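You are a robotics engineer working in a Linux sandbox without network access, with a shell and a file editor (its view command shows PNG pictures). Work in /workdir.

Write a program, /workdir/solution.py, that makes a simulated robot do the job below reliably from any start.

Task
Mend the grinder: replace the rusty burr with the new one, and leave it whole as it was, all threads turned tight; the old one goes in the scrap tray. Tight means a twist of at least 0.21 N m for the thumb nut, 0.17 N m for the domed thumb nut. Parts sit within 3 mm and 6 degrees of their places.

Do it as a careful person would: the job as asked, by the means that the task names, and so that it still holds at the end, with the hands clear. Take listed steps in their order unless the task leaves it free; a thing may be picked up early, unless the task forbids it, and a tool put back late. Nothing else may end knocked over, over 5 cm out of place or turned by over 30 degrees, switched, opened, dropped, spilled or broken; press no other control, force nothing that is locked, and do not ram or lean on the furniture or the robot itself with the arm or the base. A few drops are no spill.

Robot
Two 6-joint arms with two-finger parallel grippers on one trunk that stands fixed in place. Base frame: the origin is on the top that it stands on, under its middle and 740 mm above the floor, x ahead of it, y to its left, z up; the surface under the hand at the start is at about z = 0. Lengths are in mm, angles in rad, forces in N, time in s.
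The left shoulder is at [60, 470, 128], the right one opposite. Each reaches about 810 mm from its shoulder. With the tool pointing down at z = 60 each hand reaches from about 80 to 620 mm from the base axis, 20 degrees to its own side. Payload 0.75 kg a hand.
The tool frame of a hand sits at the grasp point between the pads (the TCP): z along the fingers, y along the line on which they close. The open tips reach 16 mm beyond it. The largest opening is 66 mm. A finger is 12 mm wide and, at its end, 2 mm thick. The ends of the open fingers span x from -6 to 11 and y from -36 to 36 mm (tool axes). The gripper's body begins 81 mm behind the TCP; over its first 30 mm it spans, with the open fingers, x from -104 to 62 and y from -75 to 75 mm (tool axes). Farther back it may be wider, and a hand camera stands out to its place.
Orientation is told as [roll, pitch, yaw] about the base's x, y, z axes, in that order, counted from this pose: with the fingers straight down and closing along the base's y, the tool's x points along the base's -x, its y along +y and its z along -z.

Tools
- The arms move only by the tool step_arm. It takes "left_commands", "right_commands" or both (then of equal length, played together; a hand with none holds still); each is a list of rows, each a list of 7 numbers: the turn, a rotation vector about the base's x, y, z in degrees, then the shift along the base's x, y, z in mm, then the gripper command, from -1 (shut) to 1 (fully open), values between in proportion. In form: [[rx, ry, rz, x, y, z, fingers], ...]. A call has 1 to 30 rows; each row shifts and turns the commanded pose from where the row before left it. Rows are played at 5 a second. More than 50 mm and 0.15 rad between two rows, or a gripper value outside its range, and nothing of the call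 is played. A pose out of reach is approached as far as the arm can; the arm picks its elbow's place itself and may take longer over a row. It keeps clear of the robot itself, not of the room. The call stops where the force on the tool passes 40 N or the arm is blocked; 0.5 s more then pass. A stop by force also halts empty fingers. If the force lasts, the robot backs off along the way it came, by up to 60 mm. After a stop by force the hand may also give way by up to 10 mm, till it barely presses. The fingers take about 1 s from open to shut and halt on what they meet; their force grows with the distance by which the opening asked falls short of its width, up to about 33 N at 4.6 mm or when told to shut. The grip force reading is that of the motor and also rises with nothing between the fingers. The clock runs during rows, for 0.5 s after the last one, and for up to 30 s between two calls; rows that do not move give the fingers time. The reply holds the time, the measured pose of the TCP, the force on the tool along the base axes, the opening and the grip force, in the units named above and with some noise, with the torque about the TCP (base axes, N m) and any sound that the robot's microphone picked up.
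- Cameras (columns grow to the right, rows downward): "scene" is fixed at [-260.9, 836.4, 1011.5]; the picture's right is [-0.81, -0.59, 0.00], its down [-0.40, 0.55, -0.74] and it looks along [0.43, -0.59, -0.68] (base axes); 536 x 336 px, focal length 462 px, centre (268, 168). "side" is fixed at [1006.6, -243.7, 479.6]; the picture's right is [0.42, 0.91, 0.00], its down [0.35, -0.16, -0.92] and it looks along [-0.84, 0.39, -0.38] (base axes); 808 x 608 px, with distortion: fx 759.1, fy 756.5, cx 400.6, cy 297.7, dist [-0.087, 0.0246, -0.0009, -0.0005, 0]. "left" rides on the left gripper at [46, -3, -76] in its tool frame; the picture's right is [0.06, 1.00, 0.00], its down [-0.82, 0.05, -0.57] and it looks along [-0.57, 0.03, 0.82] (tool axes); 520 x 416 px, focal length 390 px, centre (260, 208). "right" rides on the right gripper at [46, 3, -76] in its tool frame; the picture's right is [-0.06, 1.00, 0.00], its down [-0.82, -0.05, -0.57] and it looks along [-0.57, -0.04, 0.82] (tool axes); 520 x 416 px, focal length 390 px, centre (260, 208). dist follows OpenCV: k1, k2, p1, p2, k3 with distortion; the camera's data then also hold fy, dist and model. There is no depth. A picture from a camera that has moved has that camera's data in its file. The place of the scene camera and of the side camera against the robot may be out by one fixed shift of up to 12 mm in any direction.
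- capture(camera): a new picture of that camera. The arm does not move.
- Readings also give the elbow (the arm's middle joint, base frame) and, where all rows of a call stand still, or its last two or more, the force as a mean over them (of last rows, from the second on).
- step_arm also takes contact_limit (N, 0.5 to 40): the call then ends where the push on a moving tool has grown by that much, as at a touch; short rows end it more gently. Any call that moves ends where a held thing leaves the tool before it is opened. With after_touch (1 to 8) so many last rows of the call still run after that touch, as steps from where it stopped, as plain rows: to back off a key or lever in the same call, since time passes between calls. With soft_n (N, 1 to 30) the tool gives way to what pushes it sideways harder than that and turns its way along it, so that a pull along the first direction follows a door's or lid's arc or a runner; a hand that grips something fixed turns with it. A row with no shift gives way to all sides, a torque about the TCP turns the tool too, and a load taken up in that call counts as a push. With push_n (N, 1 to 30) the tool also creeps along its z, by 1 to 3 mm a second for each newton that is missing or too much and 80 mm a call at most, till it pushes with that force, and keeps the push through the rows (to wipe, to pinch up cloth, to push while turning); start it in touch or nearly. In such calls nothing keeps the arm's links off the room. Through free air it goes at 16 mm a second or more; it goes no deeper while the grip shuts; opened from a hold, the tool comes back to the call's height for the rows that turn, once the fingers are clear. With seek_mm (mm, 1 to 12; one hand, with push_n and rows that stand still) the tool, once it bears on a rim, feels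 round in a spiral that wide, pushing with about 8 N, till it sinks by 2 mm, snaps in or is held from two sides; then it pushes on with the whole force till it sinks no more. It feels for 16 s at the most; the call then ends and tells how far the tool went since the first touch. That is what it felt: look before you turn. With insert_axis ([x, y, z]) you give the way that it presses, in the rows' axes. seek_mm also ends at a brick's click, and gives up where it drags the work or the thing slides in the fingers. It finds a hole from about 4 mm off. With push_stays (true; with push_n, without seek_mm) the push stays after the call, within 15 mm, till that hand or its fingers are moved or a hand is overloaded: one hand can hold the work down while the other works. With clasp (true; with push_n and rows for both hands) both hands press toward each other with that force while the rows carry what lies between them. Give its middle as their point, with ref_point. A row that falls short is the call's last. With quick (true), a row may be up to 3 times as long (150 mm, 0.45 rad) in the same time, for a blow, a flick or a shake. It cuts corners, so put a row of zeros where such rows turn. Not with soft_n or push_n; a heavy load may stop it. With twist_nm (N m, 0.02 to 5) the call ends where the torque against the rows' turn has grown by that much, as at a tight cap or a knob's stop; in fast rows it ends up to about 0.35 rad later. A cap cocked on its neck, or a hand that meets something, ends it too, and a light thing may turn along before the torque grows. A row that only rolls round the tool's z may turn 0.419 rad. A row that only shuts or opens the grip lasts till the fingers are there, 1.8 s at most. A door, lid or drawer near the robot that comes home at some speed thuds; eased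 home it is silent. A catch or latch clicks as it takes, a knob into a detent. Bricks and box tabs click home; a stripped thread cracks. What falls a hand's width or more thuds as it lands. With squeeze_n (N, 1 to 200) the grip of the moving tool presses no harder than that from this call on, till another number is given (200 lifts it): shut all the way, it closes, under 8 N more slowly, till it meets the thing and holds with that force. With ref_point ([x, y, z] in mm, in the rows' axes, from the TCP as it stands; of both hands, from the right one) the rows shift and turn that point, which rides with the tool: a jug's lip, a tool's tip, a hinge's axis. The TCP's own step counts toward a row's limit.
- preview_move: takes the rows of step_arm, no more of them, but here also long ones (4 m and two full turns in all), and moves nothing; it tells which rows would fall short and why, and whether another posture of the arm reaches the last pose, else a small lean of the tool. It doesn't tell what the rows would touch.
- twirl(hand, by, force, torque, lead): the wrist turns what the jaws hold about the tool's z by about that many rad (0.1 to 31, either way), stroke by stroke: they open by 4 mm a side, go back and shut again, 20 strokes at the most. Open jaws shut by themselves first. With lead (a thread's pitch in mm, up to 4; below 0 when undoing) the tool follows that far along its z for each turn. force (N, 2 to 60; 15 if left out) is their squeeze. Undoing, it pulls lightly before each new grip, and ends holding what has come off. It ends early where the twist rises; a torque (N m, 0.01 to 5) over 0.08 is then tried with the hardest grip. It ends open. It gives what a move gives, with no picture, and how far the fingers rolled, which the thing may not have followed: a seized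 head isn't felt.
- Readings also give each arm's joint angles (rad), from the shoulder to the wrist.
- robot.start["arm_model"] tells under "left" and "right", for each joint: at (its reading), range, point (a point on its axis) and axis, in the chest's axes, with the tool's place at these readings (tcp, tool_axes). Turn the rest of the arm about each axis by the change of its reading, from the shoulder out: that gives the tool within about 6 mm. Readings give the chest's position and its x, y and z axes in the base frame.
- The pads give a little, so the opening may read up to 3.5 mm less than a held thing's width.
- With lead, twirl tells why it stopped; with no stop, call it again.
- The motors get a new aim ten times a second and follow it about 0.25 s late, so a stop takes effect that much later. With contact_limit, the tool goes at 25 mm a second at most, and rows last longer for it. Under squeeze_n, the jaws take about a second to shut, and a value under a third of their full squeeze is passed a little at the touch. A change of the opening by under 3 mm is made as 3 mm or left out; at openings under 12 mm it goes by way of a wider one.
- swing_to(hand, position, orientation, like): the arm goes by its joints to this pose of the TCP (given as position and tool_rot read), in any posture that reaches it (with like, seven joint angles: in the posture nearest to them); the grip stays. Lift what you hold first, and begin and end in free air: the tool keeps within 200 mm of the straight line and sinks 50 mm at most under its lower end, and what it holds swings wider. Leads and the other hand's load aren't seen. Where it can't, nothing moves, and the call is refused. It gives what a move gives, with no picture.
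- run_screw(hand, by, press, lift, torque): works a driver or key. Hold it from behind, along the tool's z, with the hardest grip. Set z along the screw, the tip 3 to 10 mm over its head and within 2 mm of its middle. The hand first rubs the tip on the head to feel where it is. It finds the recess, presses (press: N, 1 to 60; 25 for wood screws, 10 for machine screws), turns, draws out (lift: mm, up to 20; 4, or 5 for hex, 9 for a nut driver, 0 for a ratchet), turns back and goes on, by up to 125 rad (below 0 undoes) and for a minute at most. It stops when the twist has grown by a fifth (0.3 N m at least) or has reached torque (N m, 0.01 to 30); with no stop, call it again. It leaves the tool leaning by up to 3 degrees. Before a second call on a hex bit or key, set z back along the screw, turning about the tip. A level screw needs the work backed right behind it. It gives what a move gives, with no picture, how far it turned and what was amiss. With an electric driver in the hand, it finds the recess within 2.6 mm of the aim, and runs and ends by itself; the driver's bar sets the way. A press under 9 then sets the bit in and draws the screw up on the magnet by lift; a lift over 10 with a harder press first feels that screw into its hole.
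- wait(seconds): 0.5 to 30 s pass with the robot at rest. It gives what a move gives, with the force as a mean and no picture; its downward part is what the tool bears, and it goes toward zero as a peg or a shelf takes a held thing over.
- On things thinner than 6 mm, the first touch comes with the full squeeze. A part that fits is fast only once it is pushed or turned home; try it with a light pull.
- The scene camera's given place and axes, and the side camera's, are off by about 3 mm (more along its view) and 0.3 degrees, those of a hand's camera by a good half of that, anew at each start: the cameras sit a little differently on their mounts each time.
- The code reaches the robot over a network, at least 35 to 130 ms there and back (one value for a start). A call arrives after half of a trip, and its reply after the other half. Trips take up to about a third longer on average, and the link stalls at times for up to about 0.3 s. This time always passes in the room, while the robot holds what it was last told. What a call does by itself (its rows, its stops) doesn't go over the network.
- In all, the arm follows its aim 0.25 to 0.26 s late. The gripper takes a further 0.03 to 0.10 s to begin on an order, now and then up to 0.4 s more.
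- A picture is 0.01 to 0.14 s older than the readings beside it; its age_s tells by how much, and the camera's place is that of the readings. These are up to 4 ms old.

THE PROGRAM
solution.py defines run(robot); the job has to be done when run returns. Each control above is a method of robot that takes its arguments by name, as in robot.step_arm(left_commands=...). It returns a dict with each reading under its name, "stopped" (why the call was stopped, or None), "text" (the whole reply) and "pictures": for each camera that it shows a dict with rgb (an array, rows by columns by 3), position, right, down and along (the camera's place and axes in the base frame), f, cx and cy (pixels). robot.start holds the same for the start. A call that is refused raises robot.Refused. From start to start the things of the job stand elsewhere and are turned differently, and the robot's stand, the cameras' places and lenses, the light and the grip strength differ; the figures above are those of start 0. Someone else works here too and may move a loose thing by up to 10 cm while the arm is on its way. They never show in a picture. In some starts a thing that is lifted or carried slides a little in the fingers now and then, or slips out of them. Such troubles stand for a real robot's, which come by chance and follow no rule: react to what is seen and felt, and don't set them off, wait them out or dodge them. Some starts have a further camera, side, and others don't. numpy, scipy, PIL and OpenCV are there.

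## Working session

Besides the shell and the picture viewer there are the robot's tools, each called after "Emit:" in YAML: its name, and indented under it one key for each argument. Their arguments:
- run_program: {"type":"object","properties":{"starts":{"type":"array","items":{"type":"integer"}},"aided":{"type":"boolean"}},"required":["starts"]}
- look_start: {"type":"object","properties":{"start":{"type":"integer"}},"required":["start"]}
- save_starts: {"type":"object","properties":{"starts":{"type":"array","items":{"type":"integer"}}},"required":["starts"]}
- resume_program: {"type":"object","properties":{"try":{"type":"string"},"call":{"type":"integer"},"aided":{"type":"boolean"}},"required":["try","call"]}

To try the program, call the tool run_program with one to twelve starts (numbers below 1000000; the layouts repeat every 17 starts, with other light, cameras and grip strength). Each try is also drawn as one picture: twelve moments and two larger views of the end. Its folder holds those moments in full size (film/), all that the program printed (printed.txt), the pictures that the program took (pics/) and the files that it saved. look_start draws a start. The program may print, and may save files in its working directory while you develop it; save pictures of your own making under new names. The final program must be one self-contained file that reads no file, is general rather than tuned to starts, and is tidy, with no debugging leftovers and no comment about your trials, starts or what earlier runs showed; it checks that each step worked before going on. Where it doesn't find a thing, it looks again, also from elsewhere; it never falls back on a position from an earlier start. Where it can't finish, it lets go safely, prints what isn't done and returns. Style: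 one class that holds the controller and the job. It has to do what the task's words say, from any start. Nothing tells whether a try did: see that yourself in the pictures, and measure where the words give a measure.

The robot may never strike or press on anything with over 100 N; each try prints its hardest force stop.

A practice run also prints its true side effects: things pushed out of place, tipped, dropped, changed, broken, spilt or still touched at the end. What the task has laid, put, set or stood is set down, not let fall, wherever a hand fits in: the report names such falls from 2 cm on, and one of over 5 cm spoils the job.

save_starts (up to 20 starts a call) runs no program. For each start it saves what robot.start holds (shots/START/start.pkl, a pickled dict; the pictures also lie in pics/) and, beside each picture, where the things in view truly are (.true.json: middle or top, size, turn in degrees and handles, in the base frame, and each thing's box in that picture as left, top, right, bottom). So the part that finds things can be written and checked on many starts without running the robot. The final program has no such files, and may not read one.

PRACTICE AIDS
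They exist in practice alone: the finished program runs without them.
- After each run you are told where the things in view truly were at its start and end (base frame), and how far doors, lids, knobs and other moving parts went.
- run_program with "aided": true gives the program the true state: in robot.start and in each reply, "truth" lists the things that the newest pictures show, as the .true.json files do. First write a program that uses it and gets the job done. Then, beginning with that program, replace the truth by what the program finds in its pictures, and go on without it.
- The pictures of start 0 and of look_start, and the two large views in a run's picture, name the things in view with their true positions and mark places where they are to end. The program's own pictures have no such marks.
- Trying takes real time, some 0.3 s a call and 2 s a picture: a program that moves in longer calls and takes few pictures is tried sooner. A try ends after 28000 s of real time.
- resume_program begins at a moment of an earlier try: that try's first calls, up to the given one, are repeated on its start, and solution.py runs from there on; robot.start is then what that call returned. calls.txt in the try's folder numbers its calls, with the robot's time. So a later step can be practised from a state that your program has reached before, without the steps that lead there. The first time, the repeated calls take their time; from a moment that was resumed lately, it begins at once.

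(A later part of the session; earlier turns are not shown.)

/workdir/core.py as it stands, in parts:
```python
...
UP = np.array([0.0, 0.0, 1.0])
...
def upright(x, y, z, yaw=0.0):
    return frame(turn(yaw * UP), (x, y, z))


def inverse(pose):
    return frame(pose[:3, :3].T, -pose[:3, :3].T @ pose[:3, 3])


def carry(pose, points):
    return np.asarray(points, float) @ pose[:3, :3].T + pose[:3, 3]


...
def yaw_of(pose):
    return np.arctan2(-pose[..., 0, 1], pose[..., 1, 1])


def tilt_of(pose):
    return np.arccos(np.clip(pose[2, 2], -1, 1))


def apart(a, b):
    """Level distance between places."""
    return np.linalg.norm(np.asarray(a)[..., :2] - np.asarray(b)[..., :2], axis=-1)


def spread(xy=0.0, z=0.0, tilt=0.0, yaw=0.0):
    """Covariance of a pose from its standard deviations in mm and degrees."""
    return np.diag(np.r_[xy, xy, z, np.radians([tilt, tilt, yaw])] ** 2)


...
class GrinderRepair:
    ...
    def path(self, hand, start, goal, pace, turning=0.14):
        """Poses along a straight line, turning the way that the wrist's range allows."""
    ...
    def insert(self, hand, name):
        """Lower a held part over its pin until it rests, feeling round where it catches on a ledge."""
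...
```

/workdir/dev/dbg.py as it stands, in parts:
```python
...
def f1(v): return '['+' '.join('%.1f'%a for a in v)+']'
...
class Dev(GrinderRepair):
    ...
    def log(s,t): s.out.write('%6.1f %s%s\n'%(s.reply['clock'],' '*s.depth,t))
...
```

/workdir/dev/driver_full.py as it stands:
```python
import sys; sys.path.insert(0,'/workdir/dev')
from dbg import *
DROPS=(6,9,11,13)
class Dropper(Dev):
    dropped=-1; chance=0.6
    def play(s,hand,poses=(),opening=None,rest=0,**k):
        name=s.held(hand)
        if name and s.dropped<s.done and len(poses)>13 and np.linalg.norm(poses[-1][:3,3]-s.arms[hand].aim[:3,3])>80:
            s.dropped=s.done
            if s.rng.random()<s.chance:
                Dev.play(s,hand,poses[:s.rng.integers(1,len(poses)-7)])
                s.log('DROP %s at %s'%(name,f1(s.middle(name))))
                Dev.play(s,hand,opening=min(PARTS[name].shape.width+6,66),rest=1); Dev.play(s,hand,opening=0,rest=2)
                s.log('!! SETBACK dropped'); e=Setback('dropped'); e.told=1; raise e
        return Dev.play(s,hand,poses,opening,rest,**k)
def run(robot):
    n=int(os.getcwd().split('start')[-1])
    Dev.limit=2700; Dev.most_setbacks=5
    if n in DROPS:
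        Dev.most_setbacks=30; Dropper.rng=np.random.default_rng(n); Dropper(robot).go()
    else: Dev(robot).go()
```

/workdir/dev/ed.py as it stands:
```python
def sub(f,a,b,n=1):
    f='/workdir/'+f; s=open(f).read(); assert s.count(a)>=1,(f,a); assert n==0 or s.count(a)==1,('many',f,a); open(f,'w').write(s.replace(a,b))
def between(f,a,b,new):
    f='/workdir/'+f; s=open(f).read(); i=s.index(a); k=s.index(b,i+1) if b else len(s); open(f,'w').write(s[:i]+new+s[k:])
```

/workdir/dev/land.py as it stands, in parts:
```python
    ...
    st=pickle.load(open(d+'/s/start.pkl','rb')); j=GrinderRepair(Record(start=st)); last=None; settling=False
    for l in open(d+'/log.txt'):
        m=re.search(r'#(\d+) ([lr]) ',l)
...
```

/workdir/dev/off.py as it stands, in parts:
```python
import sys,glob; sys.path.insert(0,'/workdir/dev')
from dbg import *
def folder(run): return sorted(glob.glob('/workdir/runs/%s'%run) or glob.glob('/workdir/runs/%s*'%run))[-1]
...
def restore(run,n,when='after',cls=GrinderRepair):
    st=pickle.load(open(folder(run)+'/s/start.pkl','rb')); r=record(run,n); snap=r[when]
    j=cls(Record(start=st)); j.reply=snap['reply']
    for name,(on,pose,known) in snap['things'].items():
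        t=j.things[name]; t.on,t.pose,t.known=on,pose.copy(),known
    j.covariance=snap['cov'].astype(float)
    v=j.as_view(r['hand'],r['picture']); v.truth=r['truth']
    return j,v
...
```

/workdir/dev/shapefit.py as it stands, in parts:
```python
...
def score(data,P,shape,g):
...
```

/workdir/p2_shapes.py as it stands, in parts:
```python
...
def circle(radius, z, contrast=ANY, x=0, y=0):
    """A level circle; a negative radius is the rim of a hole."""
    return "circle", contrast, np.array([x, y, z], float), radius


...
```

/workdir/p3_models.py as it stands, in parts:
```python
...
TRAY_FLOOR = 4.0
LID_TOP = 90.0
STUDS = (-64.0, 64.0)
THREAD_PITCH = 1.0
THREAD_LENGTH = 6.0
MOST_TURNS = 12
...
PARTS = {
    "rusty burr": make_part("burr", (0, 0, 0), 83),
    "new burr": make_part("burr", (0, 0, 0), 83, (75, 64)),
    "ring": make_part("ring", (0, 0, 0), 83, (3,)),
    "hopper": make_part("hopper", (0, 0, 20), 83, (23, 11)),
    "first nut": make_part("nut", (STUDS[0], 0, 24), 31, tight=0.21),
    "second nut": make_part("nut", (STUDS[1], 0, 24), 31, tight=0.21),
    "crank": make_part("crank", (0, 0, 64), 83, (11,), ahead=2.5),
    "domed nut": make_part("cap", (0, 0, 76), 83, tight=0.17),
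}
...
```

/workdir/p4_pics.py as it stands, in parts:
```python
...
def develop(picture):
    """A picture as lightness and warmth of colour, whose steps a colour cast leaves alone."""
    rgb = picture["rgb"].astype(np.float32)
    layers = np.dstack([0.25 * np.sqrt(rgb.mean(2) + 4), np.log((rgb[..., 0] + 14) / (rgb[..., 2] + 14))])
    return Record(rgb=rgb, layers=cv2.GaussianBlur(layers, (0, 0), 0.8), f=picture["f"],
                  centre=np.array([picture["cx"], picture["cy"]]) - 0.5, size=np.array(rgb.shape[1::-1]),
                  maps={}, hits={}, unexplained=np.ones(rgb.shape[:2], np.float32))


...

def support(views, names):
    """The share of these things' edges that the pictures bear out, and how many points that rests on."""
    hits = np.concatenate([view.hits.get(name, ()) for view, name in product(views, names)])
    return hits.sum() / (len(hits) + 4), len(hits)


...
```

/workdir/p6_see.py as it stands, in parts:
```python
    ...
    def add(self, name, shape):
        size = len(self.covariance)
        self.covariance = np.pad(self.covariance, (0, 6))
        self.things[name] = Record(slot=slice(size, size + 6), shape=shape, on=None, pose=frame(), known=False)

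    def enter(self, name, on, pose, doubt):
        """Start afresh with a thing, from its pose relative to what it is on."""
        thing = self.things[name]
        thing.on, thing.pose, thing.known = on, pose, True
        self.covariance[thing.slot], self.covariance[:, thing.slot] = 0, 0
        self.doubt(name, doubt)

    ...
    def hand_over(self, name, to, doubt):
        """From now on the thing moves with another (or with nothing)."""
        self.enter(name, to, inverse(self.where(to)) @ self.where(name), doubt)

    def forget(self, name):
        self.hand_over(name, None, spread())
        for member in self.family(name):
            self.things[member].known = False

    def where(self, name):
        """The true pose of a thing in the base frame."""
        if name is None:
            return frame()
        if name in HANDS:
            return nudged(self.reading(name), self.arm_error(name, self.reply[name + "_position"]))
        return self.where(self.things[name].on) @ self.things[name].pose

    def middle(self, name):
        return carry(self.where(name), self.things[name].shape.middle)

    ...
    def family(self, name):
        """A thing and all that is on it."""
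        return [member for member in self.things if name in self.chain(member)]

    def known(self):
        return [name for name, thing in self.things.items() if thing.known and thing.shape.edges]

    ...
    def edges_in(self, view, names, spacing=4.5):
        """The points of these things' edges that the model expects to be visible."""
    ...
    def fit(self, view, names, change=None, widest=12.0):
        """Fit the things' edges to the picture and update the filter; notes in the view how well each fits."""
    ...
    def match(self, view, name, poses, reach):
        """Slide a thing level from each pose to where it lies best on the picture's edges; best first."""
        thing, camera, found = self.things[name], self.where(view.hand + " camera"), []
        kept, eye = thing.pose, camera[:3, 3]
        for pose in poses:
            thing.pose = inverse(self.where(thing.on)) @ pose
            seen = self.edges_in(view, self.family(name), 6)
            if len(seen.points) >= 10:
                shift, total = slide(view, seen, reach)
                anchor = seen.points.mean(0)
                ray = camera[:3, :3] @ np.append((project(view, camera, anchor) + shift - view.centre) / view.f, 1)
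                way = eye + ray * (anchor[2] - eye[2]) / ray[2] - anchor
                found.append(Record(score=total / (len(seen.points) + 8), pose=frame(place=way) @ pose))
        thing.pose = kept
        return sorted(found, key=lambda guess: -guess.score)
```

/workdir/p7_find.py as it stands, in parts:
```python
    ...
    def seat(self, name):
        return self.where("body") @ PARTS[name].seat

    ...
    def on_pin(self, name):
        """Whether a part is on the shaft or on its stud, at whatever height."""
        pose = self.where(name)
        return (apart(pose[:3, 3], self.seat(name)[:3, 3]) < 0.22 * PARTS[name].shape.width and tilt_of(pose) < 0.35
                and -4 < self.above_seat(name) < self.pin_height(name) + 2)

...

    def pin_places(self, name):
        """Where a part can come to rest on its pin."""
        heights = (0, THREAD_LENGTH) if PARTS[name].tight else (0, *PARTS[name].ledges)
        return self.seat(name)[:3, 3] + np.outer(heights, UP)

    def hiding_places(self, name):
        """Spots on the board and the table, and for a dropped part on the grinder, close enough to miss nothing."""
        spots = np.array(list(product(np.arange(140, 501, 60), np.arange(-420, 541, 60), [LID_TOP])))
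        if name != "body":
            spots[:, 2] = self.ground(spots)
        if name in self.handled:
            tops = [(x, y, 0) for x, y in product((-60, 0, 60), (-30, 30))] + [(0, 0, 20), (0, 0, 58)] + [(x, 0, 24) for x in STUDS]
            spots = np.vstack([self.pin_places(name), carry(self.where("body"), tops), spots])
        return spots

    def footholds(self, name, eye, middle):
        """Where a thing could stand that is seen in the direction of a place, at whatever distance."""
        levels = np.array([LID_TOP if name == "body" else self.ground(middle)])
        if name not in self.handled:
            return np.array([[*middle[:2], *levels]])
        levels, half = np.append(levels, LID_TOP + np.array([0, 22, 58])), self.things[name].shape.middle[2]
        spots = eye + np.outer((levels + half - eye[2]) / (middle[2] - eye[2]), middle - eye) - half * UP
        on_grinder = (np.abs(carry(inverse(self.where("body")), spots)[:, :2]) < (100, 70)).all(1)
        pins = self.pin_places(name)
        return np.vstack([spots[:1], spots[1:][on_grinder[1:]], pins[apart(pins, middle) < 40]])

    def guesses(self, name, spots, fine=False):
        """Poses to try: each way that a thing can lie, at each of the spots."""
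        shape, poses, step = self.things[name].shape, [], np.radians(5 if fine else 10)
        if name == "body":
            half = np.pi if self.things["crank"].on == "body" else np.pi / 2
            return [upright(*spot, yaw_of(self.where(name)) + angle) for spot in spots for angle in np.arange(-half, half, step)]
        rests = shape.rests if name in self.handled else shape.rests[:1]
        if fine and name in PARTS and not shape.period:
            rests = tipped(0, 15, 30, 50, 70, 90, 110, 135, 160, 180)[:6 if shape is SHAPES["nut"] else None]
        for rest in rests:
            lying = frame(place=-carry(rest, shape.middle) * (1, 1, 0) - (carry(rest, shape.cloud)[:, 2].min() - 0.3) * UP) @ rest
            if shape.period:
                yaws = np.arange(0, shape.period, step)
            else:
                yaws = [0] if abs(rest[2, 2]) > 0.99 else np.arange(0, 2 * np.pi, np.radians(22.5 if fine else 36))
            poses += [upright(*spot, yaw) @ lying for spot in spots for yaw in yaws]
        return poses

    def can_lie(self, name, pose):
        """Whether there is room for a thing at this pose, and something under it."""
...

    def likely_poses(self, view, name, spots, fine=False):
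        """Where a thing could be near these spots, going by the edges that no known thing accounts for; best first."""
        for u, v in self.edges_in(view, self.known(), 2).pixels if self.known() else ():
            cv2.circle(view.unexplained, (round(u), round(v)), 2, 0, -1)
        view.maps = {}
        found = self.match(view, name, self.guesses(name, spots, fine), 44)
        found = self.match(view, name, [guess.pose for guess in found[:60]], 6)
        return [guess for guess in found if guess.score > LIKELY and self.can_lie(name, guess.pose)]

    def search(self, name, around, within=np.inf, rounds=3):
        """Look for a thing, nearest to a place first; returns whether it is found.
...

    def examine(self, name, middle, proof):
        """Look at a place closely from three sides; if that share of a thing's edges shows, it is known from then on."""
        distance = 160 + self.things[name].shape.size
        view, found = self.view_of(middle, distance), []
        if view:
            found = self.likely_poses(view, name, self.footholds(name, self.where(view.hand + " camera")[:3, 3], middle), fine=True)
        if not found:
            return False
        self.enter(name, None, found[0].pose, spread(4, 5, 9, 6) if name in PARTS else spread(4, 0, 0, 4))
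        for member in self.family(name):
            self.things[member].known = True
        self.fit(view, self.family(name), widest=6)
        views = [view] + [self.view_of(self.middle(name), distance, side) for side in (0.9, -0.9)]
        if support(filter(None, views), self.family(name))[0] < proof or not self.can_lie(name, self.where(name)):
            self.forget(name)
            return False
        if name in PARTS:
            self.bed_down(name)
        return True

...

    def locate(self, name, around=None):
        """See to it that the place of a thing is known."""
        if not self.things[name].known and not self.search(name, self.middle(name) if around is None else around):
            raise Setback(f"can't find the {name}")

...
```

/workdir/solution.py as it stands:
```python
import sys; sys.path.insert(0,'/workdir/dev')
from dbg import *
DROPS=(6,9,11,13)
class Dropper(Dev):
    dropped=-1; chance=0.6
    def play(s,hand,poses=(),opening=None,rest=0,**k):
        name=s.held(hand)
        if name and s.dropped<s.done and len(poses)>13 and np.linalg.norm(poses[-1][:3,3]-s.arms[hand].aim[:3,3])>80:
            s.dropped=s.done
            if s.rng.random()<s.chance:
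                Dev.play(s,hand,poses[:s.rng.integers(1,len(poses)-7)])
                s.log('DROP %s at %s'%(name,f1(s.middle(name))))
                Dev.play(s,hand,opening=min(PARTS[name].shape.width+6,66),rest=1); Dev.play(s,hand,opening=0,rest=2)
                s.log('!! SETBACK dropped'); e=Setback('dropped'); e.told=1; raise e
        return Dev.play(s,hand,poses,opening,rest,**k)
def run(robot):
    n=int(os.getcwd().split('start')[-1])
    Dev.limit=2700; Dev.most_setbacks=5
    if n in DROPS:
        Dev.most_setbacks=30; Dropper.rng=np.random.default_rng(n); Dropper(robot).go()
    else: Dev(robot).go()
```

```bash
cd /workdir && cat > /tmp/e4.py <<'E'
import sys; sys.path.insert(0,'/workdir/dev')
from ed import *
between('p7_find.py','    def pin_places(','    def guesses(','''    def hiding_places(self, name):
        """Spots on the board and the table, and for a dropped part on the grinder, close enough to miss nothing."""
        spots = np.array(list(product(np.arange(140, 501, 60), np.arange(-420, 541, 60), [LID_TOP])))
        if name != "body":
            spots[:, 2] = self.ground(spots)
        if name in self.handled:
            tops = [*product((-60, 0, 60), (-30, 30), [0]), *product((0, *STUDS), [0], [FLANGE_TOP]), (0, 0, HOPPER_TOP)]
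            spots = np.vstack([carry(self.where("body"), tops), spots])
        return spots

    def footholds(self, name, eye, middle):
        """Where a thing could stand that is seen in the direction of a place, at whatever distance."""
        ground = LID_TOP if name == "body" else self.ground(middle)
        if name not in self.handled:
            return [np.append(middle[:2], ground)]
        levels, half = [ground, *LID_TOP + np.array([0, FLANGE_TOP, HOPPER_TOP])], self.things[name].shape.middle[2]
        spots = [eye + (level + half - eye[2]) / (middle - eye)[2] * (middle - eye) - half * UP for level in levels]
        return spots[:1] + [spot for spot in spots[1:] if (np.abs(carry(inverse(self.where("body")), spot)[:2]) < (100, 70)).all()]

    def pin_poses(self, name):
        """How a part can come to rest on its pin."""
        part = PARTS[name]
        heights = (0, THREAD_LENGTH) if part.tight else (0, *part.ledges)
        return [self.seat(name) @ upright(0, 0, height, yaw)
                for height, yaw in product(heights, np.arange(0, part.shape.period or 0.01, np.radians(5)))]

''')
between('p7_find.py','    def examine(','    def locate(','''    def likeliest_pose(self, name, middle, distance):
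        """How a thing seems to lie near a place, and the last picture taken for that.

        One picture leaves the distance of a dropped part open, so its guesses are weighed in two more.
        """
        shape, view, found = self.things[name].shape, self.view_of(middle, distance), []
        for spot in self.footholds(name, self.where(view.hand + " camera")[:3, 3], middle) if view else ():
            found += self.likely_poses(view, name, [spot], fine=True)[:25]
        if view and name in self.handled:
            for guess in found:
                guess.score += 0.05 * any(abs(tilt_of(guess.pose) - tilt_of(rest)) < 0.1 for rest in shape.rests)
            if apart(middle, self.seat(name)[:3, 3]) < 30 + shape.size:
                found += [Record(score=guess.score + 0.12, pose=guess.pose) for guess in self.match(view, name, self.pin_poses(name), 4)[:10]]
            for side in (1.1, -1.1) if found else ():
                view = self.view_of(carry(max(found, key=score).pose, shape.middle), distance, side) or view
                self.mask_known(view)
                for guess in found:
                    for again in self.match(view, name, [guess.pose], 6 if guess.pose[2, 3] > 60 else 20):
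                        guess.score, guess.pose = guess.score + again.score, again.pose
        return max(found, key=score).pose if found else None, view

    def examine(self, name, middle, proof):
        """Look at a place closely from three sides; if that share of a thing's edges shows, it is known from then on."""
        distance = 160 + self.things[name].shape.size
        pose, view = self.likeliest_pose(name, middle, distance)
        if pose is None:
            return False
        self.enter(name, None, pose, spread(4, 5, 9, 6) if name in PARTS else spread(4, 0, 0, 4))
        for member in self.family(name):
            self.things[member].known = True
        self.fit(view, self.family(name), widest=6)
        views = [view]
        for side in (0, 0.9) if name in self.handled else (0.9, -0.9):
            if support(views, self.family(name))[0] > proof - 0.15:
                views += filter(None, [self.view_of(self.middle(name), distance, side)])
        if support(views, self.family(name))[0] < proof or not self.can_lie(name, self.where(name)):
            self.forget(name)
            return False
        if name in PARTS:
            self.bed_down(name)
        return True

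    def bed_down(self, name):
        """A part that seems to be on its pin, or to stand on something level, is taken to."""
        pose = self.where(name)
        level = min(self.ground(pose[:3, 3]), LID_TOP, LID_TOP + FLANGE_TOP, key=lambda level: abs(level - pose[2, 3]))
        if self.on_pin(name):
            self.hand_over(name, "body", spread(1, 1.5, 3, 2))
        elif tilt_of(pose) < 0.2 and abs(pose[2, 3] - level) < 5:
            self.enter(name, None, upright(*pose[:2, 3], level, yaw_of(pose)), spread(1.5, 0.3, 0.7, 2))

''')
between('p7_find.py','    def likely_poses(','        found = self.match(view, name, self.guesses','''    def mask_known(self, view):
        """Leave out of further matches in a picture the edges that known things account for."""
        if not view.masked and self.known():
            for u, v in self.edges_in(view, self.known(), 2).pixels:
                cv2.circle(view.unexplained, (round(u), round(v)), 2, 0, -1)
            view.maps, view.masked = {}, True

    def likely_poses(self, view, name, spots, fine=False):
        """Where a thing could be near these spots; best first."""
        self.mask_known(view)
''')
sub('p4_pics.py','maps={}, hits={},','maps={}, hits={}, masked=False,')
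sub('p4_pics.py','def support(','''def score(guess):
    return guess.score


def support(''')
sub('p6_see.py','return sorted(found, key=lambda guess: -guess.score)','return sorted(found, key=score, reverse=True)')
sub('p3_models.py','LID_TOP = 90.0\n','LID_TOP = 90.0\nFLANGE_TOP = 24.0\nHOPPER_TOP = 58.0\n')
sub('p3_models.py','(STUDS[0], 0, 24)','(STUDS[0], 0, FLANGE_TOP)')
sub('p3_models.py','(STUDS[1], 0, 24)','(STUDS[1], 0, FLANGE_TOP)')
E
python3 /tmp/e4.py && ./build.sh && cat > /tmp/c.py <<'E'
import sys,re; sys.path.insert(0,'/workdir/dev')
from off import *
# replay examine on the two final pictures of finished runs
class R(GrinderRepair):
    def view_of(s,spot,d,side=0,hand=None):
        n=s.pics[s.k%len(s.pics)]; s.k+=1; j,v=restore(s.run,n); s.reply=j.reply
        for t in (v.hand,v.hand+' camera','body'): s.things[t].pose=j.things[t].pose
        s.fit(v,s.known()); return v
for run in ('017_start14','017_start6','017_start9'):
  L=open(folder(run)+'/log.txt').read()
  a=int(re.search(r'#(\d+)',L[L.index('==== step 15'):]).group(1))
  for n in ('domed nut','first nut','second nut'):
    j,v=restore(run,a,cls=R); j.run=run; j.pics=[a,a+1]; j.k=0; j.handled.add(n); m=j.middle(n); p=j.where(n); j.forget(n); t=time.time()
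    r=j.examine(n,m,.56); print(run,n,r,j.things[n].on,f1(j.where(n)[:3,3]-p[:3,3]),'t%.0f'%np.degrees(tilt_of(j.where(n))),'%.0fs'%(time.time()-t))
E
python3 /tmp/c.py
```

```text
017_start14 domed nut True body [-0.3 0.2 0.5] t4 3s
017_start14 first nut True body [0.5 0.6 -1.1] t2 3s
017_start14 second nut True body [0.4 -1.3 0.0] t5 3s
017_start6 domed nut True body [-0.3 1.1 -0.2] t7 3s
017_start6 first nut True body [1.1 1.5 -1.6] t3 3s
017_start6 second nut True body [-0.5 -1.2 -1.0] t5 3s
017_start9 domed nut True body [-0.7 0.2 0.4] t5 3s
017_start9 first nut True body [-1.0 1.2 0.7] t5 3s
017_start9 second nut True body [0.5 0.3 0.1] t3 3s
```

```bash
cd /workdir && timeout 300 python3 dev/fake.py 5 2>&1 | tail -3; cmp solution.py dev/driver_full.py
```

```text
The grinder is mended.
END steps 18 clock 1440 calls 588 pics 0 wall 14 cpu 14
looks 254 hits 4 ik 0
```

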